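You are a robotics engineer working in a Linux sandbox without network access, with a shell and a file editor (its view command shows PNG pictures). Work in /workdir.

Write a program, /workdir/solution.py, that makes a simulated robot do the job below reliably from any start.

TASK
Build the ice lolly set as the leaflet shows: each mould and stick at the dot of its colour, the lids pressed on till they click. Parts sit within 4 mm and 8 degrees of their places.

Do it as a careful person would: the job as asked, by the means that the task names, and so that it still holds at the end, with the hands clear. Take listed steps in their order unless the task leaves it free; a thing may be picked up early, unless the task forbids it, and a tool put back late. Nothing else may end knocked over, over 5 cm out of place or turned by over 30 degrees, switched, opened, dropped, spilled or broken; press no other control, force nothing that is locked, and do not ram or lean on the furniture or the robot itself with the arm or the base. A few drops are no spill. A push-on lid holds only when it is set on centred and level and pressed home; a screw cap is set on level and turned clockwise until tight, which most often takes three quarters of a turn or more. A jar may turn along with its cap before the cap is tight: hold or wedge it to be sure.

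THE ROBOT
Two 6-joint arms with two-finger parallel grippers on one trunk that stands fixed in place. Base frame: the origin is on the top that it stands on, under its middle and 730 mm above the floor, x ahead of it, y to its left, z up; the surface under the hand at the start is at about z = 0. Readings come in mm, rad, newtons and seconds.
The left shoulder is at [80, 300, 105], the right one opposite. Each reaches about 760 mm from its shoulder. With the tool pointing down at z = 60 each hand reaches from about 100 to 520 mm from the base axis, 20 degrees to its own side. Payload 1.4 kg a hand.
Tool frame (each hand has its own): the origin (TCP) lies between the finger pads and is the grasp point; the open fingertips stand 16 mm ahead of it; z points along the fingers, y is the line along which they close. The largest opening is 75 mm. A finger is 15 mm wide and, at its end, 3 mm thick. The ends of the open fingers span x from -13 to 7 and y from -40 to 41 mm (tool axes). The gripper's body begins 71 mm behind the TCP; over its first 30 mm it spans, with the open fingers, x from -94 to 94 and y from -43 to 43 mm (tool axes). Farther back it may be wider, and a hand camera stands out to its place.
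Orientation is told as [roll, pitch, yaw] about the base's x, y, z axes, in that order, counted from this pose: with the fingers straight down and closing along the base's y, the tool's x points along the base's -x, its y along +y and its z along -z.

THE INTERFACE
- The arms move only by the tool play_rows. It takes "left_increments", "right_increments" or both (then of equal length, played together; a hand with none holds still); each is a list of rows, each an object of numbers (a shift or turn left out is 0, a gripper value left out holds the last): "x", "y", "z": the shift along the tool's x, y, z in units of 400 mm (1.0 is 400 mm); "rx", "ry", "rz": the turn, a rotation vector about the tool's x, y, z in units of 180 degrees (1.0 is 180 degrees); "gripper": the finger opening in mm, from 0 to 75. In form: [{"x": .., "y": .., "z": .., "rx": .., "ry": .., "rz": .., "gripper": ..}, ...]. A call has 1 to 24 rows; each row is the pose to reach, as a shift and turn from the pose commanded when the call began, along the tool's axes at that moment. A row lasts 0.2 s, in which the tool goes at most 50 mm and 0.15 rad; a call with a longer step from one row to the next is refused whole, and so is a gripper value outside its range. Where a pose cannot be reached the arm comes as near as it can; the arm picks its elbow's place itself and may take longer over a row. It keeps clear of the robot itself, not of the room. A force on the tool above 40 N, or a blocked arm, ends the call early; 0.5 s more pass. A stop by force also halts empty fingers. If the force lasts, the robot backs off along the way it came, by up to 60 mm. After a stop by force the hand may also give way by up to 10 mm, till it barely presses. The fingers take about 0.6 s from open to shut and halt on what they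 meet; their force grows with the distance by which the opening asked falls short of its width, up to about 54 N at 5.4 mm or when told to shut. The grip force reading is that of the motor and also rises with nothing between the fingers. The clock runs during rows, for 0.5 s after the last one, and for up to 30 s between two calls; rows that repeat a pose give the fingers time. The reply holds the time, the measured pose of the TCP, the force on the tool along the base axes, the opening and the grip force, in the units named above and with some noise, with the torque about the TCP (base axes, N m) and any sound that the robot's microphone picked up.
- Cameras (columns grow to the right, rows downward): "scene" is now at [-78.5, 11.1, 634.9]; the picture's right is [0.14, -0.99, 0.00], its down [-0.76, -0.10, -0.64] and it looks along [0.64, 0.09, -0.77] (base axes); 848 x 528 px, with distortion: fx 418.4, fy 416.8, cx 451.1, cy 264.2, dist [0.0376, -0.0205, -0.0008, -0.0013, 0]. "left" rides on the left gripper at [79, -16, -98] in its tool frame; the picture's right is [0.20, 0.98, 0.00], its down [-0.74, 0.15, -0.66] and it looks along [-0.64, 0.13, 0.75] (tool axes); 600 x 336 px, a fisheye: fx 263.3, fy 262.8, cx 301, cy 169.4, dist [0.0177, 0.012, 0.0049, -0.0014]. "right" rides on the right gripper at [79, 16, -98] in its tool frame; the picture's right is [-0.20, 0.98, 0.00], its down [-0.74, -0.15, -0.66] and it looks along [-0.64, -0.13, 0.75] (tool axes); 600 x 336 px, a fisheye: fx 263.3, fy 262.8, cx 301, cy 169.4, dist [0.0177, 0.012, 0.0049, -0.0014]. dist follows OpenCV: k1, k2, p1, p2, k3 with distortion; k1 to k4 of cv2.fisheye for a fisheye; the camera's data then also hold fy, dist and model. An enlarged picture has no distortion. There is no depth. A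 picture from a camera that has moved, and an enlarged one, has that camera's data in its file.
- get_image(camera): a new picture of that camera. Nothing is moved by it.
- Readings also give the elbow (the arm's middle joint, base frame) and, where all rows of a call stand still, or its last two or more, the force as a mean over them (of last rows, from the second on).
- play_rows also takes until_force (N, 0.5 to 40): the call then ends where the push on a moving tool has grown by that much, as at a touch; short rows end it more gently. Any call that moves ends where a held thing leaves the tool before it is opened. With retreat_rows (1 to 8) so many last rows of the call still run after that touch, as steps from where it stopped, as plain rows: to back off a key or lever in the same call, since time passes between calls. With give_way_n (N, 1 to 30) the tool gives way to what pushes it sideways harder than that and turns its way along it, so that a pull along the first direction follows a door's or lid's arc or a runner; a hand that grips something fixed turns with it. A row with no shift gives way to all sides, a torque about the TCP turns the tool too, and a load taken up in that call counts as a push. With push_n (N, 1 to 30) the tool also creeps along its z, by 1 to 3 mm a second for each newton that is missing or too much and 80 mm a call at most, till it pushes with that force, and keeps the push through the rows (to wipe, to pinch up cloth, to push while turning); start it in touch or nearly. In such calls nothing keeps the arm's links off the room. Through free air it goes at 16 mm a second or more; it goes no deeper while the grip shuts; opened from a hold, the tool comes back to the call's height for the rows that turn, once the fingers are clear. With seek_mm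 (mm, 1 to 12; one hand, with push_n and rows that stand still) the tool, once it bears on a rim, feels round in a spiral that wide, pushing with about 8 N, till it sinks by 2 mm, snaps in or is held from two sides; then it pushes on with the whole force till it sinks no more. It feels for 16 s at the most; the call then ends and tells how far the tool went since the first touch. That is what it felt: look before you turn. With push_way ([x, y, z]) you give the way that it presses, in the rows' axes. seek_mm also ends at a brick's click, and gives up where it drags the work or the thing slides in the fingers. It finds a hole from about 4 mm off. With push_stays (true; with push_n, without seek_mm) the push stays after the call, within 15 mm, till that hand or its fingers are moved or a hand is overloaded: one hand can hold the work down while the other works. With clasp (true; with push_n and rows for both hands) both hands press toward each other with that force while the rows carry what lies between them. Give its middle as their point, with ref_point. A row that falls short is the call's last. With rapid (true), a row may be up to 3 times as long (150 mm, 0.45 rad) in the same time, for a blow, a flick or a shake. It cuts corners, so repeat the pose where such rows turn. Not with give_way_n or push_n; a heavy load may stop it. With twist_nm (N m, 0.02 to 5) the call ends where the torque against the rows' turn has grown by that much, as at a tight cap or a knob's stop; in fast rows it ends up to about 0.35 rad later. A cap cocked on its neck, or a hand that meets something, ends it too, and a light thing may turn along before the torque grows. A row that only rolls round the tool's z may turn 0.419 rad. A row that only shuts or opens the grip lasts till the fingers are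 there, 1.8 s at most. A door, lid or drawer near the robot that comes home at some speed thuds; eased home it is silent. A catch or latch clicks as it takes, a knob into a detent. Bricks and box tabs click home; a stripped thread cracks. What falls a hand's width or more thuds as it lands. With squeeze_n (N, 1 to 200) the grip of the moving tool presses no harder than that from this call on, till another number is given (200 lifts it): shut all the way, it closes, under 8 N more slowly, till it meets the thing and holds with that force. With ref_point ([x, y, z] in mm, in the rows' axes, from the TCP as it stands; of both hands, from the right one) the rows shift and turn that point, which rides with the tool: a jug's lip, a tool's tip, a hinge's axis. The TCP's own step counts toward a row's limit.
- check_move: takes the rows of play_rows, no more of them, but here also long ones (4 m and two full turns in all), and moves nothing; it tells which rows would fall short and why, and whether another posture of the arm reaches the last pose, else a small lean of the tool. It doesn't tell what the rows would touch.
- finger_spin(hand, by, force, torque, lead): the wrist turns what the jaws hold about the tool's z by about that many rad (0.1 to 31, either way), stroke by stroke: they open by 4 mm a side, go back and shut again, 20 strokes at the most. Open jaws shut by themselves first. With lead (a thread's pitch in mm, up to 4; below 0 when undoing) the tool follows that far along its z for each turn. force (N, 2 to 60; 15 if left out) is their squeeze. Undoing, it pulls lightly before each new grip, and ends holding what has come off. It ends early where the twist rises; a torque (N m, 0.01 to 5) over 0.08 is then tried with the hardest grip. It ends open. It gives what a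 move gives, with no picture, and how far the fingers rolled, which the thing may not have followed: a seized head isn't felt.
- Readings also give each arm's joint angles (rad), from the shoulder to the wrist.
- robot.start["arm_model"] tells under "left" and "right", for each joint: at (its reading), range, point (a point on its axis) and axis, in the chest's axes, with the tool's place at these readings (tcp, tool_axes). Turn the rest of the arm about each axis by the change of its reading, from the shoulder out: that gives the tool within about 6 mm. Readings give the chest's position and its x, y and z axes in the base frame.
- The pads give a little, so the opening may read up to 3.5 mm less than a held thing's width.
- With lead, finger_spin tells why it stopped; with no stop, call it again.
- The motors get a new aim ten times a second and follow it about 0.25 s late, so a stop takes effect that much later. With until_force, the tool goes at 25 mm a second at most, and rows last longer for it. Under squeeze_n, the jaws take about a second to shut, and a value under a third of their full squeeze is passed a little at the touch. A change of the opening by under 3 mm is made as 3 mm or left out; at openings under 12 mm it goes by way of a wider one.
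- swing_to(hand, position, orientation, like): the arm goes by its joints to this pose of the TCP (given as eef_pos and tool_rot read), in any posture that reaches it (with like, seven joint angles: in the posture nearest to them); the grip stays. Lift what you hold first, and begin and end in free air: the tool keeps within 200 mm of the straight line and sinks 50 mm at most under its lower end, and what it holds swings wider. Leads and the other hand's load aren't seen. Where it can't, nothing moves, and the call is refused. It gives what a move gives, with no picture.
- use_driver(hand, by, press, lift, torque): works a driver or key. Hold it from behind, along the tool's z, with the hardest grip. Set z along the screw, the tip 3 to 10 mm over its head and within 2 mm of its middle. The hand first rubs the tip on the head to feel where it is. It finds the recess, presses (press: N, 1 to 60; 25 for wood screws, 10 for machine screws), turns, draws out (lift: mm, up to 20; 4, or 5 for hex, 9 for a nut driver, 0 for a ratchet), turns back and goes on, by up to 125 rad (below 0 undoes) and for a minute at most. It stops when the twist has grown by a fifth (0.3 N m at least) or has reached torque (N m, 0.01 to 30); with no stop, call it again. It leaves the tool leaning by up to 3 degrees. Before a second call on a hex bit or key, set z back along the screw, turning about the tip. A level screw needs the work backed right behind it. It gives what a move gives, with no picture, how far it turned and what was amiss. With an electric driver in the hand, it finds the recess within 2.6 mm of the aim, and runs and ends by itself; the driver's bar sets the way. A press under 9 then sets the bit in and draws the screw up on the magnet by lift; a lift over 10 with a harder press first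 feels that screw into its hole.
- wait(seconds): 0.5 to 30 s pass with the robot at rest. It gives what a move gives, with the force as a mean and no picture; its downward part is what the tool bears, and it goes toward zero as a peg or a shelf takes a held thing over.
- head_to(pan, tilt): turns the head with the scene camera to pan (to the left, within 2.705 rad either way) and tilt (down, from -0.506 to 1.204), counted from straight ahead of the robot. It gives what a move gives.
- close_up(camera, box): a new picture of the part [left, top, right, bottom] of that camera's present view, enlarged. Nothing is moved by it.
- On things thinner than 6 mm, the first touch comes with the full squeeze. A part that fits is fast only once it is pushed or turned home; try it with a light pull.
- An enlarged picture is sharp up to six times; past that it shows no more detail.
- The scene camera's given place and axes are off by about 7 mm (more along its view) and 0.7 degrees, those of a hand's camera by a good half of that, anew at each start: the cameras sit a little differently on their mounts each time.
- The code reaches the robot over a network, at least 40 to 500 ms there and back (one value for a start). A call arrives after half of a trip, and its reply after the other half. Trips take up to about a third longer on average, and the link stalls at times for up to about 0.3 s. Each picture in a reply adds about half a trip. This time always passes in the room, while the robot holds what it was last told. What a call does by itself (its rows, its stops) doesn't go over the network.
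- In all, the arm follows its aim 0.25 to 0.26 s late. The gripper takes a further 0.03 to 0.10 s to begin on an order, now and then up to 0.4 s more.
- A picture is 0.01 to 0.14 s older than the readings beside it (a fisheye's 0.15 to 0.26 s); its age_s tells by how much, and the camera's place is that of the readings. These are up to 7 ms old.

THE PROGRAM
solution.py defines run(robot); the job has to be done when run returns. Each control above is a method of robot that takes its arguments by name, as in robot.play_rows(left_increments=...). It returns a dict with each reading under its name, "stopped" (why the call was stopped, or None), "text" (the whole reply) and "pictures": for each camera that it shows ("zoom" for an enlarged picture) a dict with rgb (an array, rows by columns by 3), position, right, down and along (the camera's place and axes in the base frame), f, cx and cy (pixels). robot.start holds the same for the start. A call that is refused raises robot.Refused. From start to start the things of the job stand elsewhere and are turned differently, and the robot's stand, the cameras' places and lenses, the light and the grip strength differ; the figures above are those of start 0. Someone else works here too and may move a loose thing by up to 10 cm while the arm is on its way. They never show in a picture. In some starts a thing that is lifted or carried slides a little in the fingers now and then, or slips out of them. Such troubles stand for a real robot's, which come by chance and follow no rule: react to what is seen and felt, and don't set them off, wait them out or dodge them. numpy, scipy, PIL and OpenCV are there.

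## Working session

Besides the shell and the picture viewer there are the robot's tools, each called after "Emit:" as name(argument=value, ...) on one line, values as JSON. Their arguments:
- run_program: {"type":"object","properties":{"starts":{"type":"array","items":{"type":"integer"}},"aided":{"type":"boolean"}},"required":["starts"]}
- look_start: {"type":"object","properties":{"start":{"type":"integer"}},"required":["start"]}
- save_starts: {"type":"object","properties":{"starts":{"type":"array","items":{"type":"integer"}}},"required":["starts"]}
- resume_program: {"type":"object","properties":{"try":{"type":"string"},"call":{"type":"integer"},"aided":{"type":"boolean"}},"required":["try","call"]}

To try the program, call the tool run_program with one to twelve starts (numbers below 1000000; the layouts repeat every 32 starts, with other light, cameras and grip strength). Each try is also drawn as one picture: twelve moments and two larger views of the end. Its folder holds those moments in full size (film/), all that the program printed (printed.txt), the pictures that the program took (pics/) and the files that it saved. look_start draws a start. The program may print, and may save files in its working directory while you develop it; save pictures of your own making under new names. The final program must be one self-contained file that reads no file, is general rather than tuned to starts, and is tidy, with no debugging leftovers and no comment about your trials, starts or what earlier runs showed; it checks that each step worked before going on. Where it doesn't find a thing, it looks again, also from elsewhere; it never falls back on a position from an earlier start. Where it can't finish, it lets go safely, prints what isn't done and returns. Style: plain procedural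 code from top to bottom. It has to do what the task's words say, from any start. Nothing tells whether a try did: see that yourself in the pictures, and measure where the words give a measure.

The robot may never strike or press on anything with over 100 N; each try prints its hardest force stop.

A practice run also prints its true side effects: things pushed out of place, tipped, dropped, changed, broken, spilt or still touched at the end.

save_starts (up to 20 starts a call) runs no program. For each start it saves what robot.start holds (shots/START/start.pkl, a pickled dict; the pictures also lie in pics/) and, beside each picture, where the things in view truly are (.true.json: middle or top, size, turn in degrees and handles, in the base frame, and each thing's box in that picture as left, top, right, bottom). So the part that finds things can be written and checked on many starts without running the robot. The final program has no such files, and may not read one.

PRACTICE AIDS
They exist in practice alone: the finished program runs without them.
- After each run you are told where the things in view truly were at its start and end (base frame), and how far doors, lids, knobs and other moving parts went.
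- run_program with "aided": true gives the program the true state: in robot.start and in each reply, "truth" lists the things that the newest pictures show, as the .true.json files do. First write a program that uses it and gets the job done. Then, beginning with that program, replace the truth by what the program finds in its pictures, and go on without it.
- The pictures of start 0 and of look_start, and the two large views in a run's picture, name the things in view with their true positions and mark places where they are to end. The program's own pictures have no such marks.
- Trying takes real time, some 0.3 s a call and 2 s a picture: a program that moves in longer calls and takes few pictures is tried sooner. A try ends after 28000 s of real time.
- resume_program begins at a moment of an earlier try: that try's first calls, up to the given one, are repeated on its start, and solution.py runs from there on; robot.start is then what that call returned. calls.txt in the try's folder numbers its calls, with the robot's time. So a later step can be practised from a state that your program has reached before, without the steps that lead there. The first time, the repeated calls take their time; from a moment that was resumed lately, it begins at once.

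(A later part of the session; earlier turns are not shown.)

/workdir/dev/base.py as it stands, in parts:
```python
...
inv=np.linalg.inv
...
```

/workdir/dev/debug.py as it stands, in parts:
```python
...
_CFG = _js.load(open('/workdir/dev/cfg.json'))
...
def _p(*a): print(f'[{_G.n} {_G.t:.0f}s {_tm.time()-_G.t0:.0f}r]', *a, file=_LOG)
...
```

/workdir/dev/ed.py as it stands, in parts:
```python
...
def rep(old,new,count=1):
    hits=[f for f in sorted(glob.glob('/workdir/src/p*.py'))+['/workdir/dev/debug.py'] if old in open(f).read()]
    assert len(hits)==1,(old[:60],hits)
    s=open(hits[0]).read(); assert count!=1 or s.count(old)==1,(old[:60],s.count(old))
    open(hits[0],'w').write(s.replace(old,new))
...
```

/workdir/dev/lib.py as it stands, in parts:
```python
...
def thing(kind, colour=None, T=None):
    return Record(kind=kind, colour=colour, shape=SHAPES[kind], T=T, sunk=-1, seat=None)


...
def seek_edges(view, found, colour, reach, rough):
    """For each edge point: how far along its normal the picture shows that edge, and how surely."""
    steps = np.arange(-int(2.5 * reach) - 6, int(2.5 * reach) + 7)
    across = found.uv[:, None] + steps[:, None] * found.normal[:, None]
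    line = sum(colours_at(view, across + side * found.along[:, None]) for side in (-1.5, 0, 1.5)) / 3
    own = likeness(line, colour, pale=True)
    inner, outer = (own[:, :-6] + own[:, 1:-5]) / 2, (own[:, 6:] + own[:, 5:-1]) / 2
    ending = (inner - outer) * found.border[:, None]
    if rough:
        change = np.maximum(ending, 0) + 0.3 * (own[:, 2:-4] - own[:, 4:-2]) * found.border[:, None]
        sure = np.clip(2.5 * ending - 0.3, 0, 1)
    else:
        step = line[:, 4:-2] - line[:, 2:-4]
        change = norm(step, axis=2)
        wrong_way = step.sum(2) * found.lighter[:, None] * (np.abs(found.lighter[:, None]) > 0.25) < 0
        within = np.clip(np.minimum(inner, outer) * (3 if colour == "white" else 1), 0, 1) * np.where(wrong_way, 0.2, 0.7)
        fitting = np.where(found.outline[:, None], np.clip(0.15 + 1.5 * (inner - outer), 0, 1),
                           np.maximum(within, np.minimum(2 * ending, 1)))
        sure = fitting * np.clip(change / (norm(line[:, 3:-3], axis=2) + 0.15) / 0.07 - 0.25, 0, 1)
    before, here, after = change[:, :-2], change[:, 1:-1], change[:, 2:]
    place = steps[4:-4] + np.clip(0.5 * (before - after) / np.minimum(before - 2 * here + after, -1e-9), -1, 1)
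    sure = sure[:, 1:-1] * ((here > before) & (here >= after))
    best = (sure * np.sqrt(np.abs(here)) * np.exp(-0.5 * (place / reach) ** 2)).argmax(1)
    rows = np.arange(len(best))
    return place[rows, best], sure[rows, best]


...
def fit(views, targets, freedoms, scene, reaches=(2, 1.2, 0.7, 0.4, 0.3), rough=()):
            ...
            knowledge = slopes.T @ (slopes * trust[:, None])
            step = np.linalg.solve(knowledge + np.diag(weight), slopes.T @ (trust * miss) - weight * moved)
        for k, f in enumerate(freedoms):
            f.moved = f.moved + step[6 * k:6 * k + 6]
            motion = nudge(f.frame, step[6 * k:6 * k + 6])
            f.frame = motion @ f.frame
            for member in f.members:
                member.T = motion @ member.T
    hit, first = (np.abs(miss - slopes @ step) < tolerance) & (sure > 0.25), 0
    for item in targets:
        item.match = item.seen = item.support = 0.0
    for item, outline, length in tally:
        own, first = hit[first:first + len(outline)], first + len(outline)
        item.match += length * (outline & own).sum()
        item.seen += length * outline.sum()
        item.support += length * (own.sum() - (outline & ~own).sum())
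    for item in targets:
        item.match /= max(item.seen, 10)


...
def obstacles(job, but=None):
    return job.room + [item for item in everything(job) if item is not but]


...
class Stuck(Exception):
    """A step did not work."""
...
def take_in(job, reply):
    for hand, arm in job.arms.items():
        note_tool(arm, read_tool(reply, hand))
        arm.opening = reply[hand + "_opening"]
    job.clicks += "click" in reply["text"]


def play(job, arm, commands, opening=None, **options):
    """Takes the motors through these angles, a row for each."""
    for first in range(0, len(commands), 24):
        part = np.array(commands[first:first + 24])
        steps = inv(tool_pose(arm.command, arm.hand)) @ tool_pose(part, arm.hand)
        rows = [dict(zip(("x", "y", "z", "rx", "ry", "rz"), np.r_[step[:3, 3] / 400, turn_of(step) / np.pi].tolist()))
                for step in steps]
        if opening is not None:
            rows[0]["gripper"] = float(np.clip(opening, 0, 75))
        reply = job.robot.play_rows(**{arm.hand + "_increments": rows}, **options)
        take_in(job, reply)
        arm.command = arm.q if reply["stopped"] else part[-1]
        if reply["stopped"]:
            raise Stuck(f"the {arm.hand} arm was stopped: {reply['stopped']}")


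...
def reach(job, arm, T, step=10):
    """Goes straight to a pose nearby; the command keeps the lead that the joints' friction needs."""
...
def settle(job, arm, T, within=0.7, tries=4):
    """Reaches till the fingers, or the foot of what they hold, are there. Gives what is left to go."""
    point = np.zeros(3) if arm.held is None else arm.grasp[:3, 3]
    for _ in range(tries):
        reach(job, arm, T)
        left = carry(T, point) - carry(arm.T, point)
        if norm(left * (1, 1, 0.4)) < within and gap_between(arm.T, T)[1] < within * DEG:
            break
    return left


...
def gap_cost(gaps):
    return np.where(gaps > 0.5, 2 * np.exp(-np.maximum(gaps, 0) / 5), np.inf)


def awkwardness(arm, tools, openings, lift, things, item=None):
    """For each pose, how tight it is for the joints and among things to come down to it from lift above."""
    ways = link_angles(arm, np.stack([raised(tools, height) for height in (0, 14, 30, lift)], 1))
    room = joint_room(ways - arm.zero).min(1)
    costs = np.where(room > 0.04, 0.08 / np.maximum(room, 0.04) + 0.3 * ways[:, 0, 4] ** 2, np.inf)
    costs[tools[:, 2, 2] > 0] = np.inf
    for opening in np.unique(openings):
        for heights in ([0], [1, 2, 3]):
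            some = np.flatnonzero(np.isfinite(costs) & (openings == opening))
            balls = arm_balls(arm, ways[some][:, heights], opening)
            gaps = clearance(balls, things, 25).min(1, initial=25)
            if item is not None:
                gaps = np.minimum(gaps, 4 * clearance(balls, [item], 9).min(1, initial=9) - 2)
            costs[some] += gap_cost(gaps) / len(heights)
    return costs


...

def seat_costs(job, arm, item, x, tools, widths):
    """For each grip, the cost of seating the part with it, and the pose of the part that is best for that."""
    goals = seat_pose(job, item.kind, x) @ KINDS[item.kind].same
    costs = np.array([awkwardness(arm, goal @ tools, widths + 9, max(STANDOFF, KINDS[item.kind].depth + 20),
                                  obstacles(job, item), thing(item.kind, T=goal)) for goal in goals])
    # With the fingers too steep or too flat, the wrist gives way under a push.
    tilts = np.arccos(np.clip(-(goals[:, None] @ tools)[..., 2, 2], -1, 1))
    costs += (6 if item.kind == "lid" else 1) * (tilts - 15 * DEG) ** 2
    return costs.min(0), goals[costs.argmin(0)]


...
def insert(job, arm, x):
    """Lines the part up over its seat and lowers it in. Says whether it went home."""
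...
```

```bash
cd /workdir; cat src/p8*.py dev/debug.py dev/b.sh dev/ed.py dev/emu.py dev/v.py
```

```text
# ---------------------------------------------------------------- handling parts

def stand_of(job):
    return [job.base] + [item for item in job.parts if item.seat is not None]


def play_of(item, shift=1.5, rise=0.5, tilt=1.5, yaw=2.0):
    return freedom([item], upright_frame(item), spread(shift, rise, tilt, yaw))


def slip_of(arm, share=1.0):
    """How the held part may have moved: mostly along the pads, and turning between them."""
    return freedom([arm.held], arm.T, share * np.array([3, 0.8, 3, 1.5 * DEG, 5 * DEG, 1.5 * DEG]))


def look(job, arm, points, targets, freedoms, rough=()):
    """Fits the targets to close views from the hand and from the head, and puts the hand's pose right."""
    views = [close_view(job, camera, points) for camera in (arm.hand, "scene")]
    riders = [views[0]] + ([] if arm.held is None else [arm.held])
    doubt = spread(1 + norm(arm.T[:2, 3] - job.base.T[:2, 3]) / 120, 1.2, 0.3, 0.3)
    fit(views, targets, freedoms + [freedom(riders, arm.T, doubt), freedom(views[1:], arm.T, spread(0.5, 0.5, 0.02, 0.02))],
        everything(job), (3, 2, 1.2, 0.7, 0.4, 0.3), rough)
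    T = views[0].T @ inv(arm.mount)
    arm.fix, arm.T = T @ inv(arm.T) @ arm.fix, T
    if arm.held is not None:
        arm.grasp = inv(T) @ arm.held.T
    return views


def plain_to_see(item):
    return item.match > 0.55 and item.seen > 0.8 * item.shape.radius


def forget(job, item):
    job.parts = [other for other in job.parts if other is not item]


def around(item, margin):
    return corners_of(item) + margin * unit(corners_of(item) - middle_of(item))


def try_poses(job, views, item, poses, play):
    """While the item does not fit the views well, fits it from each of these poses, and keeps the best."""
    best = item.support, item.match, item.seen, item.T
    for T in poses:
        if best[1] < 0.8:
            item.T = T
            fit(views, [item], [play()], everything(job), (3, 2, 1.2, 0.7, 0.4, 0.3), (9, 6, 4))
            best = max(best, (item.support, item.match, item.seen, item.T), key=lambda trial: trial[0])
    item.support, item.match, item.seen, item.T = best


def see_held(job, arm):
    """Finds how the part lies in the fingers, also where it has turned or slid."""
    item, expected = arm.held, arm.grasp
    views = look(job, arm, around(item, 12), [item], [slip_of(arm)])
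    slips = [(0, 0, 0), (0, 0, 18), (0, 0, -18), (10, 0, 0), (-10, 0, 0), (0, 10, 0), (0, 0, 45), (0, 0, -45)]
    try_poses(job, views, item, [arm.T @ pose((x, 0, z), Y * turn * DEG) @ expected for x, z, turn in slips],
              lambda: slip_of(arm, 3))
    arm.grasp = inv(arm.T) @ item.T if plain_to_see(item) else expected
    if not plain_to_see(item):
        raise Stuck(f"the {item.colour} {item.kind} does not show in the fingers")


def grip(job, arm, item, tool, width):
    """Shuts the fingers on the item, which comes into line with them, and checks that they hold it."""
    set_fingers(job, arm, 0, 45)
    if not width - 5 < arm.opening < width + 3 or arm.opening < 1:
        set_fingers(job, arm, width + SPARE)
        raise Stuck(f"the fingers missed the {item.colour} {item.kind}")
    off = offset(arm.T, item.T @ tool @ inv(arm.T)) * (1, 0, 1, 0, 1, 0)
    arm.held, arm.width, arm.grasp, item.sunk = item, width, pose(off[:3], off[3:]) @ inv(tool), -1


def let_go(job, arm):
    set_fingers(job, arm, arm.width + 9)
    arm.held = None


def pick(job, arm, item, tool, width, skew):
    opening, expected = min(75, width + (SPARE if skew is UPRIGHT else SPARE + 14)), item.T
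    travel(job, arm, link_angles(arm, raised(item.T @ tool @ skew, STANDOFF)), opening)
    settle(job, arm, raised(item.T @ tool @ skew, STANDOFF - 8), 3, 2)
    views = look(job, arm, around(item, 12), [item], [play_of(item, 4, 1, 2.5, 5)], (5,))
    try_poses(job, views, item, [expected], lambda: play_of(item, 12, 3, 10, 12))
    if not plain_to_see(item):
        forget(job, item)
        raise Stuck(f"the {item.colour} {item.kind} is not where it was")
    if not alike_poses(item.kind, item.T, expected, 9, 12 * DEG):
        raise Stuck(f"the {item.colour} {item.kind} has moved")
    T = item.T @ tool @ skew
    settle(job, arm, raised(T, 24), 1.5, 3)
    settle(job, arm, raised(T, 4), 2, 1)
    if norm(settle(job, arm, T, 0.8, 3)) > 5:
        raise Stuck(f"something is in the way of the {item.colour} {item.kind}")
    lift = lift_for(job, item)
    grip(job, arm, item, tool, width)
    reach(job, arm, raised(arm.T, lift + 4), 7)
    check_hold(arm)
    see_held(job, arm)


def hand_over(job, giver, T, tool, width):
    """The other hand takes the part, held up at the pose T, with this grip."""
    item, taker = giver.held, other_arm(job, giver)
    travel(job, giver, link_angles(giver, T @ inv(giver.grasp)))
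    see_held(job, giver)
    travel(job, taker, link_angles(taker, item.T @ tool @ pose(-Z * STANDOFF)), width + SPARE)
    look(job, taker, around(item, 12), [item], [play_of(item, 2, 2, 2, 2)], (4,))
    giver.grasp = inv(giver.T) @ item.T
    check_hold(giver)
    if not plain_to_see(item):
        raise Stuck(f"the {taker.hand} camera does not make out the {item.colour} {item.kind}")
    settle(job, taker, item.T @ tool @ pose(-Z * 22), 1.5, 3)
    if norm(settle(job, taker, item.T @ tool, 0.8, 3)) > 4:
        raise Stuck("the hands are in each other's way")
    grip(job, taker, item, tool, width)
    let_go(job, giver)
    reach(job, giver, giver.T @ pose(-Z * STANDOFF))
    check_hold(taker)
    park(job, giver)
    see_held(job, taker)


def find_stand(job):
    """Finds the base anew, with all that stands on it; says whether it has moved."""
    stand, before = stand_of(job), job.base.T
    T = base_by_dots(job, wide_view(job, "scene"))
    if T is not None and gap_between(T, before)[0] > 4:
        for item in stand:
            item.T = T @ inv(before) @ item.T
    view = close_view(job, "scene", around(job.base, 25))
    fit([view], [job.base] + dots_on(job.base, []), [freedom(stand, job.base.T, spread(8, 0.01, 0.002, 3))], everything(job),
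        (4, 3, 2, 1.2, 0.7, 0.4, 0.3))
    if job.base.match < 0.4:
        raise Stuck("the base is not to be seen")
    return norm(corners_of(job.base) - carry(before, job.base.shape.corners), axis=1).max() > 2


def aim(job, arm, x):
    """Looks at the held part and its seat together. Gives the tool's pose for the part to be home."""
    item = arm.held
    hosts = hosts_of(job, item.kind, x)
    mouth = carry(drawn_pose(job, item.kind, x), square(KINDS[item.kind].depth - 12, 70, 70))
    marks = {id(mark): mark for mark in [item, job.base] + hosts + seated(job, "deck")}
    freedoms = [slip_of(arm, 0.5), freedom(stand_of(job), job.base.T, spread(1, 0.02, 0.01, 0.3))]
    freedoms += [play_of(host, 0.7, 0.2, 0.7, 0.7) for host in hosts]
    look(job, arm, np.vstack([around(item, 6), mouth]), list(marks.values()), freedoms)
    if not plain_to_see(item):
        see_held(job, arm)
    if not all(plain_to_see(host) or host.seen < host.shape.radius for host in hosts or [job.base]):
        raise Stuck(f"the seat of the {item.colour} {item.kind} is not as it was")
    goals = seat_pose(job, item.kind, x) @ KINDS[item.kind].same
    return min(goals, key=lambda goal: gap_between(goal, item.T)[1]) @ inv(arm.grasp)


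def press(job, arm, force):
    """Pushes straight down with about this force, by commanding the soft joints beyond where they stand."""
    start, links = arm.q, arm.fix @ link_poses(arm.angles, arm.hand)
    point = arm.T[:3, 3] if arm.held is None else middle_of(arm.held)
    bent = np.clip(start + joint_torques(links, point, -Z * force) / STIFFNESS, JOINT_LOW, JOINT_HIGH)
    play(job, arm, list(between(arm, [arm.command, bent], 7)[1:]))
    play(job, arm, list(between(arm, [arm.command, arm.q], 15)[1:]))


def insert(job, arm, x):
    """Lines the part up over its seat and lowers it in. Says whether it went home."""
    kind = arm.held.kind
    depth = KINDS[kind].depth
    for _ in range(3):
        home = aim(job, arm, x)
        moved = (arm.T @ arm.grasp - raised(home, depth + 4) @ arm.grasp)[:3, 3]
        settle(job, arm, raised(home, depth + 4), 0.45, 5)
        if norm(moved * (1, 1, 0.3)) < 2.5:
            break
    settle(job, arm, raised(home, depth), 0.6, 2)
    for left in sorted({max(depth - 14, 0), min(depth - 14, 10) * (depth > 30), 0}, reverse=True):
        if settle(job, arm, raised(home, left - 1.5), 1.2, 3)[2] < (-9 if kind == "lid" else -5):
            reach(job, arm, raised(home, depth + 8))
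            return False
    if kind == "lid":
        clicks = job.clicks
        for force in (18, 30, 38):
            if job.clicks == clicks:
                press(job, arm, force)
        return job.clicks > clicks
    return True


def in_place(job, item, x):
    T = drawn_pose(job, item.kind, x)
    level = abs(middle_of(item)[2] - carry(T, item.shape.middle)[2]) < 2
    return plain_to_see(item) and level and alike_poses(item.kind, item.T, T, 3.2, (12 if item.kind == "filler" else 6) * DEG)


def place(job, arm, x):
    item = arm.held
    depth = KINDS[item.kind].depth
    costs, goals = seat_costs(job, arm, item, x, inv(arm.grasp)[None], np.array([arm.width]))
    if not np.isfinite(costs[0]):
        raise Stuck(f"the {item.colour} {item.kind} lies badly in the fingers")
    travel(job, arm, link_angles(arm, raised(goals[0] @ inv(arm.grasp), depth + 20)))
    find_stand(job)
    settle(job, arm, raised(aim(job, arm, x), depth + 6), 1.5, 2)
    if not any(insert(job, arm, x) for _ in range(3)):
        raise Stuck(f"the {item.colour} {item.kind} does not go in")
    let_go(job, arm)
    reach(job, arm, raised(arm.T, STANDOFF))
    look(job, arm, around(item, 25), [item] + (hosts_of(job, item.kind, x) or [job.base]), [play_of(item, 2.5, 2.5, 3, 3)])
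    if not in_place(job, item, x):
        raise Stuck(f"the {item.colour} {item.kind} is not in its place")
    item.seat = x


def put_down(job, arm):
    """Sets the held part on a free spot of the table, in a way that it can rest."""
    item, count = arm.held, 2500
    rests = [rest @ same for rest in KINDS[item.kind].rests for same in KINDS[item.kind].same]
    rests = np.array([resting(item.kind, None, rest, 0, np.zeros(3)).T for rest in rests])
    poses = spin(Z, job.random.uniform(-np.pi, np.pi, count)) @ rests[job.random.integers(len(rests), size=count)]
    poses[:, :2, 3] += job.random.uniform((160, -300), (480, 300), (count, 2))
    free = clearance(balls_of(thing(item.kind, T=poses)), [other for other in obstacles(job, item) if other.kind != "table"])
    poses = poses[free > 15]
    costs = awkwardness(arm, poses @ inv(arm.grasp), np.full(len(poses), arm.width + 9), STANDOFF, obstacles(job, item))
    if np.isfinite(costs).any():
        T = poses[(costs - free[free > 15] / 20).argmin()] @ inv(arm.grasp)
        travel(job, arm, link_angles(arm, raised(T, STANDOFF)))
        settle(job, arm, raised(T, 6), 2, 2)
        settle(job, arm, raised(T, -2), 1, 3)
    let_go(job, arm)
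    reach(job, arm, raised(arm.T, STANDOFF))
    forget(job, item)


# ---------------------------------------------------------------- the job

def empty_seats(job):
    """The seats that are still empty in the first unfinished step, each as kind, colour and place along the base."""
    row = list(zip(job.dots, SEATS))[::-1]
    steps = {"frame": [("blue", x) for x in SOCKETS], "deck": [("blue", 0)], "mould": row,
             "lid": [("white", x) for _, x in row], "stick": row, "filler": [("pink", FILLER_SEAT)]}
    for kind, seats in steps.items():
        empty = [(kind, colour, x) for colour, x in seats if not seated(job, kind, x)]
        if empty:
            return empty
    return []


def free_hands(job):
    """After a step that failed: puts down what the hands hold and parks the arms."""
    for arm in job.arms.values():
        if arm.held is not None and arm.opening < min(arm.width / 2, arm.width - 3):
            forget(job, arm.held)
            arm.held = None
        if clearance(arm_balls(arm, arm.angles, arm.opening, arm.held is not None), obstacles(job, arm.held)) < 10:
            reach(job, arm, raised(arm.T, 30))
    for arm in job.arms.values():
        if arm.held is not None:
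            put_down(job, arm)
        park(job, arm)


def prepare(robot):
    job = Record(robot=robot, arms={hand: new_arm(robot.start, hand) for hand in SIDE}, white={}, lenses={},
                 scene_fix=np.eye(4), parts=[], fixtures=[], room=[thing("table", T=UPRIGHT), thing("trunk", T=UPRIGHT)],
                 base=None, dots=None, clicks=0, failures=0, random=np.random.default_rng(0))
    take_in(job, robot.head_to(pan=0, tilt=0.9))
    for arm in job.arms.values():
        play(job, arm, between(arm, [arm.command, PARKED], 33)[1:])
    if not find_base(job):
        raise Stuck("the base is not to be seen")
    view = wide_view(job, "scene")
    find_room(job, view)
    survey(job, "scene")
    find_trays(job, view)
    for arm in job.arms.values():
        calibrate(job, arm)
        park(job, arm)
    return job


def fill_a_seat(job):
    if any(missing(job, colour) for colour in WANTED):
        survey(job, "scene")
    plan = choose(job, empty_seats(job))
    arm = plan.arm
    park(job, other_arm(job, arm))
    pick(job, arm, plan.item, *plan.grips[0], plan.skew)
    if plan.meeting is not None:
        hand_over(job, arm, plan.meeting, *plan.grips[1])
        arm = other_arm(job, arm)
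    place(job, arm, plan.x)


def build(job):
    while empty_seats(job) and job.failures < 4:
        try:
            fill_a_seat(job)
            job.failures = 0
        except Stuck as why:
            print("Trying again:", why)
            job.failures += 1
            free_hands(job)
    for arm in job.arms.values():
        park(job, arm)


def run(robot):
    build(prepare(robot))


# ======== development hooks
import pickle as _pk, os as _os, time as _tm, copy as _cp, traceback as _tb, json as _js
np.set_printoptions(precision=1, suppress=True, linewidth=200)
_CFG = _js.load(open('/workdir/dev/cfg.json'))
_LOG = open('log.txt', 'w', buffering=1)
_G = Record(n=0, t=0, job=None, t0=_tm.time(), k=0, pics=[])
def _p(*a): print(f'[{_G.n} {_G.t:.0f}s {_tm.time()-_G.t0:.0f}r]', *a, file=_LOG)
class _Robot:
    def __init__(s, r): s.r = r; s.start = r.start; s.Refused = r.Refused
    def __getattr__(s, name):
        f = getattr(s.r, name)
        def call(**k):
            out = f(**k); _G.n += 1; _G.t = out.get('t', _G.t); _G.last = out
            if name in ('close_up', 'get_image'): _G.pics = _G.pics[-1:] + [out['pictures']]
            if name == 'play_rows':
                extra = [l for l in out['text'].split('\n') if not l.startswith(('left_', 'right_', 't:', 'chest', 'head'))]
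                if _CFG.get('text') or any(w in out['text'] for w in ('sound', 'short', 'click', 'thud', 'stop')): _p('   text', extra)
            return out
        return call
def _say(t): return f"{t.colour} {t.kind} {middle_of(t)} yaw {np.degrees(heading(t.T[:3,1]))-90:.1f} tilt {np.degrees(np.arccos(np.clip(t.T[2,2],-1,1))):.1f} m {getattr(t,'match',0):.2f}/{getattr(t,'seen',0):.0f}"
def _six(v): return np.r_[v[:3], np.degrees(v[3:])]
def _overlay(view, things, scene):
    im = (255 * np.clip(view.image / np.percentile(view.image, 99.5), 0, 1) ** .75).astype(np.uint8)[..., ::-1].copy()
    for t in things:
        for u, v in edge_points(view, t, scene, 6).uv: cv2.circle(im, (int(u * 16), int(v * 16)), 13, (255, 0, 255) if t.colour != 'purple' else (0, 255, 0), -1, cv2.LINE_AA, 4)
    return cv2.resize(im, (im.shape[1] * 500 // im.shape[0], 500), interpolation=cv2.INTER_AREA)
def _shot(views, things, scene, tag):
    _os.makedirs('dbg', exist_ok=True)
    cv2.imwrite(f'dbg/{_G.n:04d}_{tag}.jpg', np.hstack([_overlay(v, things, scene) for v in views]), [1, 88])
def _wrap(name):
    def deco(new):
        old = globals()[name]; globals()[name] = lambda *a, **k: new(old, *a, **k)
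    return deco
def _slim(v):
    v = _cp.copy(v); v.image = np.float16(v.image); return v
@_wrap('look')
def _(old, job, arm, points, targets, freedoms, *a):
    T0, g0 = arm.T, arm.grasp
    pre = _pk.dumps((_bare(job), arm.hand, points, targets, freedoms, a)) if _CFG.get('keep') else 0
    views = old(job, arm, points, targets, freedoms, *a)
    who = _tb.extract_stack()[-3].name
    _p('  look', who, 'hand', _six(offset(pose(T0[:3, 3]), arm.T @ inv(T0))), '|', *[_six(f.moved) for f in freedoms], '|', *[f'{t.kind} {t.match:.2f}/{t.seen:.0f}' for t in targets])
    _shot(views, targets, everything(job), who)
    if _CFG.get('keep'): _pk.dump((pre, _G.pics[-2:], who), open(f'dbg/{_G.n:04d}.pkl', 'wb'))
    return views
@_wrap('fit_arm')
def _(old, job, arm, s):
    before = _six(offset(job.base.T, s[-1][1] @ inv(arm.T @ arm.mount))); old(job, arm, s)
    _p('  cal', arm.hand, len(s), f'm {job.base.match:.2f} pred', before, 'after', _six(offset(job.base.T, s[-1][1] @ inv(arm.T @ arm.mount))))
@_wrap('calibrate')
def _(old, job, arm):
    old(job, arm); _p('calibrated', arm.hand, 'zero', np.degrees(arm.zero), 'mount', _six(offset(np.eye(4), inv(arm.told_mount) @ arm.mount)), 'stand', _six(offset(job.base.T, arm.stand)))
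@_wrap('settle')
def _(old, job, arm, T, *a):
    n = _G.n; left = old(job, arm, T, *a)
    _p('    settle', a, 'x', _G.n - n, f'z {T[2,3]:.1f} left', left, f'{np.degrees(gap_between(arm.T,T)[1]):.1f}deg F', np.array(_G.last[arm.hand + '_force'])); return left
@_wrap('route')
def _(old, job, arm, *a):
    way, gaps = old(job, arm, *a); _p('    route', arm.hand, len(way), f'gaps {gaps[0]:.0f} {gaps.min():.0f} {gaps[-1]:.0f}', way[-1]); return way, gaps
@_wrap('set_fingers')
def _(old, job, arm, *a):
    old(job, arm, *a); _p('    fingers', *a, '->', arm.opening, _G.last[arm.hand + '_grip_force'])
@_wrap('press')
def _(old, job, arm, f):
    z = arm.T[:3, 3].copy(); old(job, arm, f); _p('    press', f, 'moved', arm.T[:3, 3] - z, 'clicks', job.clicks)
@_wrap('survey')
def _(old, job, *a):
    n = len(job.parts); old(job, *a)
    _p('survey', a, 'missing', [(c, missing(job, c)) for c in WANTED if missing(job, c)])
    for t in job.parts[n:]: _p('   ', _say(t))
@_wrap('choose')
def _(old, job, seats):
    plan = old(job, seats); T = plan.item.T @ plan.grips[0][0]
    _p('PLAN', _say(plan.item), 'x', plan.x, plan.arm.hand, f'cost {plan.cost:.1f} skew {plan.skew is not UPRIGHT} tilt {np.degrees(np.arccos(-T[2,2])):.0f}', [f'{w} {t[:3, 3]} {t[:3, 2]}' for t, w in plan.grips], 'meet' if plan.meeting is not None else '')
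    return plan
@_wrap('place')
def _(old, job, arm, x):
    item = arm.held
    try: old(job, arm, x)
    finally: _p('PLACED' if item.seat is not None else 'FAILED', _say(item), 'off', carry(inv(drawn_pose(job, item.kind, x)), middle_of(item)) - item.shape.middle)
@_wrap('free_hands')
def _(old, job):
    _p('STUCK', _tb.format_exc().strip().split('\n')[-1]); old(job)
def _bare(job):
    j = _cp.copy(job); j.robot = None; j.lenses = {c: Record(lens=v.lens, image=np.zeros(v.image.shape[:2] + (0,))) for c, v in job.lenses.items()}
    return j
def _save(job, name): _pk.dump(_bare(job), open(name, 'wb'))
@_wrap('fill_a_seat')
def _(old, job):
    _G.job = job; _save(job, f'job_{_G.n}.pkl')
    if empty_seats(job)[0][0] == _CFG.get('until') or _G.k >= _CFG.get('seats', 99): raise SystemError('done')
    _G.k += 1; old(job)
def _load(name):
    job = _pk.load(open(name, 'rb'))
    for t in job.room + everything(job): t.shape = SHAPES[t.kind]
    return job
_run = run
def run(robot):
    robot = _Robot(robot)
    try:
        if _CFG.get('resume'):
            job = _load(_CFG['resume']); job.robot = robot; _G.n = int(_CFG['resume'].split('_')[-1][:-4]); build(job)
        else: _run(robot)
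    except SystemError: pass
    except Exception: print(_tb.format_exc()[-700:])
    finally:
        _p('END', _tb.format_exc()[-1500:])
        if _G.job: print('seated', sum(t.seat is not None for t in _G.job.parts), 'calls', _G.n, f'real {_tm.time()-_G.t0:.0f}')
#!/bin/bash
cd /workdir; echo "${1:-{\}}" > dev/cfg.json; cat src/p*.py dev/debug.py > solution.py; python3 -m pyflakes solution.py 2>/dev/null | grep -v "redefinition" | head; python3 -c "import ast;ast.parse(open('solution.py').read())"; cat dev/cfg.json
import glob,re
def rep(old,new,count=1):
    hits=[f for f in sorted(glob.glob('/workdir/src/p*.py'))+['/workdir/dev/debug.py'] if old in open(f).read()]
    assert len(hits)==1,(old[:60],hits)
    s=open(hits[0]).read(); assert count!=1 or s.count(old)==1,(old[:60],s.count(old))
    open(hits[0],'w').write(s.replace(old,new))
def fn(text):
    """replace the top-level function named in the LAST def of text by text"""
    name=re.findall(r'^def (\w+)\(',text,re.M)[-1]
    for f in sorted(glob.glob('/workdir/src/p*.py')):
        s=open(f).read(); m=re.search(r'^def '+name+r'\(.*?(?=^\S|\Z)',s,re.M|re.S)
        if m:
            open(f,'w').write(s[:m.start()]+text.strip('\n')+'\n\n\n'+s[m.end():]); return
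    raise KeyError(name)
def drop(name):
    for f in sorted(glob.glob('/workdir/src/p*.py')):
        s=open(f).read(); m=re.search(r'^def '+name+r'\(.*?(?=^\S|\Z)',s,re.M|re.S)
        if m: open(f,'w').write(s[:m.start()]+s[m.end():]); return
    raise KeyError(name)
import pickle,numpy as np,cv2,sys,time,os,json
os.system('cat /workdir/src/p*.py > /workdir/dev/lib.py') if not os.environ.get('NOBUILD') else 0
import lib as S, mont
np.set_printoptions(precision=1,suppress=True,linewidth=170)
class Emu:
    def __init__(s,run):
        s.L=pickle.load(open(run+'/log.pkl','rb')); s.start=s.L[0]['start']; s.wide=s.L[1]['pic']; s.tiles=[l['pic'] for l in s.L[4:]]; s.n=0
    def get_image(s,camera): return dict(pictures={camera:s.wide})
    def close_up(s,camera,box):
        s.n+=1; v=S.Record(lens=s.wide,T=np.eye(4)); r=S.sight_line(v,np.array([box[:2],box[2:]],float)); r=r[:,:2]/r[:,2:]
        f=min(848/(r[1,0]-r[0,0]),527/(r[1,1]-r[0,1])); c=np.array([424,263.5])-f*r.mean(0)
        u,w=np.meshgrid(np.arange(848.),np.arange(527.)); P=np.stack([(u-c[0])/f,(w-c[1])/f,u*0+1],-1)
        uv=S.project(v,P).astype(np.float32); out=ref=cv2.remap(s.wide['rgb'],uv[...,0],uv[...,1],cv2.INTER_CUBIC); best=np.zeros(u.shape)
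        for t in s.tiles:
            uv=S.project(S.Record(lens=t),P).astype(np.float32); m=np.minimum(np.minimum(uv[...,0],846-uv[...,0]),np.minimum(uv[...,1],525-uv[...,1]))
            if (m>best).any():
                im=cv2.remap(t['rgb'],uv[...,0],uv[...,1],cv2.INTER_CUBIC); g=ref[m>0].mean()/im[m>0].mean()
                out=np.where((m>best)[...,None],np.clip(im*g,0,255),out); best=np.maximum(m,best)
        return dict(pictures=dict(zoom=dict({k:s.wide[k] for k in('position','right','down','along')},rgb=out.astype(np.uint8),f=f,cx=c[0],cy=c[1])))
def newjob(e):
    job=S.Record(robot=e,arms={h:S.new_arm(e.start,h) for h in S.SIDE},white={},lenses={},scene_fix=np.eye(4),parts=[],fixtures=[],room=[S.thing('table',T=np.eye(4)),S.thing('trunk',T=np.eye(4))])
    for h,a in job.arms.items(): S.note_tool(a,S.read_tool(e.L[1]['r'],h))
    return job
def overlay(view,things,scale=1,scene=None):
    im=cv2.resize((255*np.clip(view.image/np.percentile(view.image,99.5),0,1)**.75).astype(np.uint8)[...,::-1],None,fx=scale,fy=scale,interpolation=cv2.INTER_CUBIC)
    for t in things:
        if len(t.shape.edges): P=S.edge_points(view,t,[x for x in scene or things if x.kind not in('wall','table','trunk')],3).uv
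        else:
            for o in S.outlines(view,t) if t.kind not in('wall','table','trunk') else []: cv2.polylines(im,[np.int32(o*scale)],True,(255,255,0),1)
            P=S.pixels(view,S.carry(t.T,np.outer(np.arange(-600,600,10),S.Y))) if t.kind=='wall' else []
        for u,v in P: cv2.circle(im,(int(((u+.5)*scale-.5)*16),int(((v+.5)*scale-.5)*16)),10,(0,0,255),-1,cv2.LINE_AA,4)
    return im
def tilt(t): return np.degrees(np.arccos(np.clip(t.T[2,2],-1,1)))
def say(t): return f"{t.colour} {t.kind} {S.middle_of(t)} yaw {np.degrees(S.heading(t.T[:3,1]))-90:.0f} tilt {tilt(t):.0f} m {getattr(t,'match',0):.2f} seen {getattr(t,'seen',0):.0f}"
import glob
def load_look(run,n):
    pre,pics,who=pickle.load(open(glob.glob(f'/workdir/runs/{run}*/dbg/{n:04d}.pkl')[0],'rb'))
    job,hand,points,targets,freedoms,a=pickle.loads(pre)
    for t in job.room+S.everything(job): t.shape=S.SHAPES[t.kind]
    it=iter(pics); job.robot=S.Record(close_up=lambda **k:dict(pictures=next(it)),get_image=lambda **k:dict(pictures=next(it)))
    return job,job.arms[hand],points,targets,freedoms,a
def read_pic(f):
    p=json.load(open(f[:-3]+'json')); p={k:(np.array(v) if isinstance(v,list) else v) for k,v in p.items()}; p['rgb']=cv2.imread(f)[...,::-1].copy(); return p
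import sys,glob,cv2,mont
d=glob.glob(f'/workdir/runs/{sys.argv[1]}*')[0]
f=[glob.glob(f'{d}/dbg/{int(n):04d}_*.jpg')[0] for n in sys.argv[2].split(',')]
mont.mont([cv2.imread(x) for x in f],int(sys.argv[3]) if len(sys.argv)>3 else 2,'/workdir/tmp/a.png',int(sys.argv[4]) if len(sys.argv)>4 else 950,[x.split('/')[-1] for x in f])
```

View /workdir/start0/pics/000_scene.png

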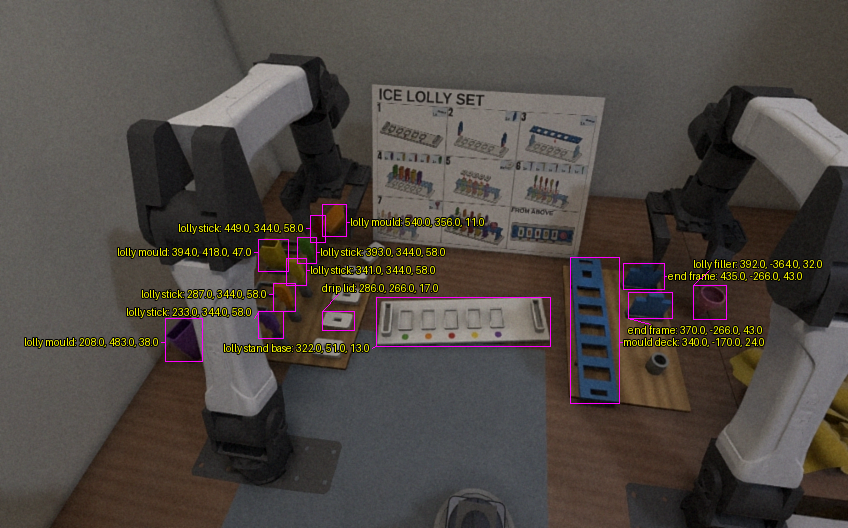

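```bash
cd /workdir/dev; cat > /tmp/e.py <<'EOF'
from ed import *
rep("np.clip(0.15 + 1.5 * (inner - outer), 0, 1)","np.clip(0.28 + 1.5 * (inner - outer), 0, 1)")
rep("hit, first = (np.abs(miss - slopes @ step) < tolerance) & (sure > 0.25), 0","hit, first = (np.abs(miss - slopes @ step) < tolerance) * np.clip(5 * sure - 0.75, 0, 1), 0")
rep("item.match += length * (outline & own).sum()","item.match += length * (outline * own).sum()")
rep("item.support += length * (own.sum() - (outline & ~own).sum())","item.support += length * (own.sum() - (outline * (1 - own)).sum())")
rep("def awkwardness(arm, tools, openings, lift, things, item=None):","def awkwardness(arm, tools, openings, lift, things, item=None, margin=0):")
rep("costs[some] += gap_cost(gaps) / len(heights)","costs[some] += gap_cost(gaps - margin) / len(heights)")
rep("def seat_costs(job, arm, item, x, tools, widths):","def seat_costs(job, arm, item, x, tools, widths, margin=1.5):")
rep("obstacles(job, item), thing(item.kind, T=goal)) for goal in goals])","obstacles(job, item), thing(item.kind, T=goal), margin) for goal in goals])")
rep("inv(arm.grasp)[None], np.array([arm.width]))","inv(arm.grasp)[None], np.array([arm.width]), -2)")
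rep('''        if reply["stopped"]:
            raise Stuck(f"the {arm.hand} arm was stopped: {reply['stopped']}")''','''        if reply["stopped"] or "leant on" in reply["text"]:
            raise Stuck(f"the {arm.hand} arm has met something: {reply['stopped']}")''')
rep("""if _CFG.get('text') or any(w in out['text'] for w in ('sound', 'short', 'click', 'thud', 'stop')): _p('   text', extra)""",
    """extra = [l for l in extra if l.strip() and not l.startswith(('stops so far', 'hardest'))]
                if _CFG.get('text') or out['stopped'] or any(w in out['text'] for w in ('sound', 'short', 'click', 'thud', 'leant', 'heard')): _p('   TEXT', extra)""")
EOF
python3 - <<'EOF'
import sys; sys.path.insert(0,'/workdir/dev'); exec(open('/tmp/e.py').read())
EOF
grep -h "leant" /workdir/runs/01*/log.txt | head -8 | cut -c1-600; ./b.sh '{"keep":1,"resume":"/workdir/runs/015_start0/job_219.pkl"}'
```

```text
[337 457s 102r]    text ["left joints allow a turn about the tool's z of: [0.873, -3.316]", 'the left forearm leant on something, up to 23 N', 'stops so far: 1', 'stopped in row 3 (left hand): the arm was blocked (forearm on something outside); the commanded pose is now the measured one']
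[338 459s 103r]    text ["left joints allow a turn about the tool's z of: [0.873, -3.316]", 'the left forearm leant on something, up to 6 N', 'stops so far: 1']
[340 466s 106r]    text ["left joints allow a turn about the tool's z of: [0.873, -3.316]", 'the left forearm leant on something, up to 10 N', 'stops so far: 1']
[341 467s 106r]    text ["left joints allow a turn about the tool's z of: [0.873, -3.316]", 'the left forearm leant on something, up to 19 N', 'stops so far: 1']
[342 468s 107r]    text ["left joints allow a turn about the tool's z of: [0.873, -3.316]", 'the left forearm leant on something, up to 16 N', 'stops so far: 1']
[345 470s 109r]    text ["left joints allow a turn about the tool's z of: [0.873, -3.316]", 'the left forearm leant on something, up to 20 N', 'stops so far: 1']
[346 471s 109r]    text ["left joints allow a turn about the tool's z of: [0.873, -3.316]", 'the left forearm leant on something, up to 20 N', 'stops so far: 1']
[347 472s 110r]    text ["left joints allow a turn about the tool's z of: [0.873, -3.316]", 'the left forearm leant on something, up to 17 N', 'stops so far: 1']
{"keep":1,"resume":"/workdir/runs/015_start0/job_219.pkl"}
```

```bash
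cd /workdir/dev; cat > /tmp/e.py <<'EOF'
from ed import *
rep('''        if reply["stopped"] or "leant on" in reply["text"]:
            raise Stuck(f"the {arm.hand} arm has met something: {reply['stopped']}")''','''        if reply["stopped"]:
            raise Stuck(f"the {arm.hand} arm was stopped: {reply['stopped']}")''')
rep('''    job.clicks += "click" in reply["text"]''','''    job.clicks += "click" in reply["text"]
    job.touching = "leant on" in reply["text"]''')
rep('''        reach(job, arm, T)
        left = carry''','''        reach(job, arm, T)
        if job.touching:
            raise Stuck(f"the {arm.hand} arm touches something")
        left = carry''')
EOF
python3 - <<'EOF'
import sys; sys.path.insert(0,'/workdir/dev'); exec(open('/tmp/e.py').read())
EOF
./b.sh '{"keep":1,"resume":"/workdir/runs/015_start0/job_219.pkl"}'
```

```text
{"keep":1,"resume":"/workdir/runs/015_start0/job_219.pkl"}
```

Emit:
resume_program(try="015_start0", call=219)

```text
start 0: the program ran to its end; ended at 537 s after 178 calls; force stops 0; side effects: none; picture: runs/020_start0/film.png
truly, at the start (base frame, mm): lolly stand base middle [322.0, 51.0, 13.0], turned -81.0 degrees; end frame middle [370.0, -266.0, 43.0], turned 0.0 degrees; end frame middle [435.0, -266.0, 43.0], turned 0.0 degrees; mould deck middle [340.0, -170.0, 24.0], turned 0.0 degrees; lolly mould middle [379.0, 516.0, 38.0], turned 46.0 degrees; lolly stick middle [393.0, 344.0, 58.0], turned 0.0 degrees; lolly mould middle [540.0, 356.0, 11.0], turned 164.0 degrees; lolly stick middle [287.0, 344.0, 58.0], turned 0.0 degrees; lolly mould middle [295.0, 473.0, 38.0], turned -112.0 degrees; lolly stick middle [449.0, 344.0, 58.0], turned 0.0 degrees; lolly mould middle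 [394.0, 418.0, 47.0], turned 0.0 degrees; lolly stick middle [341.0, 344.0, 58.0], turned 0.0 degrees; lolly mould middle [208.0, 483.0, 38.0], turned -105.0 degrees; lolly stick middle [233.0, 344.0, 58.0], turned 0.0 degrees; lolly filler middle [392.0, -364.0, 32.0], turned -83.0 degrees; drip lid middle [286.0, 266.0, 17.0], turned 0.0 degrees
truly, at the end (base frame, mm): lolly stand base middle [322.0, 51.0, 13.0], turned -81.0 degrees; end frame middle [342.0, -79.0, 46.0], turned 99.0 degrees; end frame middle [301.0, 181.0, 46.0], turned 99.0 degrees; mould deck middle [321.0, 51.0, 65.0], turned -81.0 degrees; lolly mould middle [379.0, 516.0, 38.0], turned 46.0 degrees; lolly stick middle [393.0, 344.0, 58.0], turned 0.0 degrees; lolly mould middle [311.0, 111.0, 50.0], turned 99.0 degrees; lolly stick middle [286.0, 344.0, 58.0], turned 0.0 degrees; lolly mould middle [318.0, 71.0, 50.0], turned 99.0 degrees; lolly stick middle [448.0, 344.0, 58.0], turned 0.0 degrees; lolly mould middle [324.0, 31.0, 50.0], turned -81.0 degrees; lolly stick middle [340.0, 344.0, 58.0], turned 0.0 degrees; lolly mould middle [330.0, -9.0, 50.0], turned 99.0 degrees; lolly stick middle [232.0, 344.0, 58.0], turned 0.0 degrees; lolly filler middle [392.0, -364.0, 32.0], turned -83.0 degrees; drip lid middle [286.0, 266.0, 17.0], turned 0.0 degrees
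Trying again: no mould can be taken hold of
Trying again: no mould can be taken hold of
Trying again: no mould can be taken hold of
Trying again: no mould can be taken hold of
seated 7 calls 397 real 174
```

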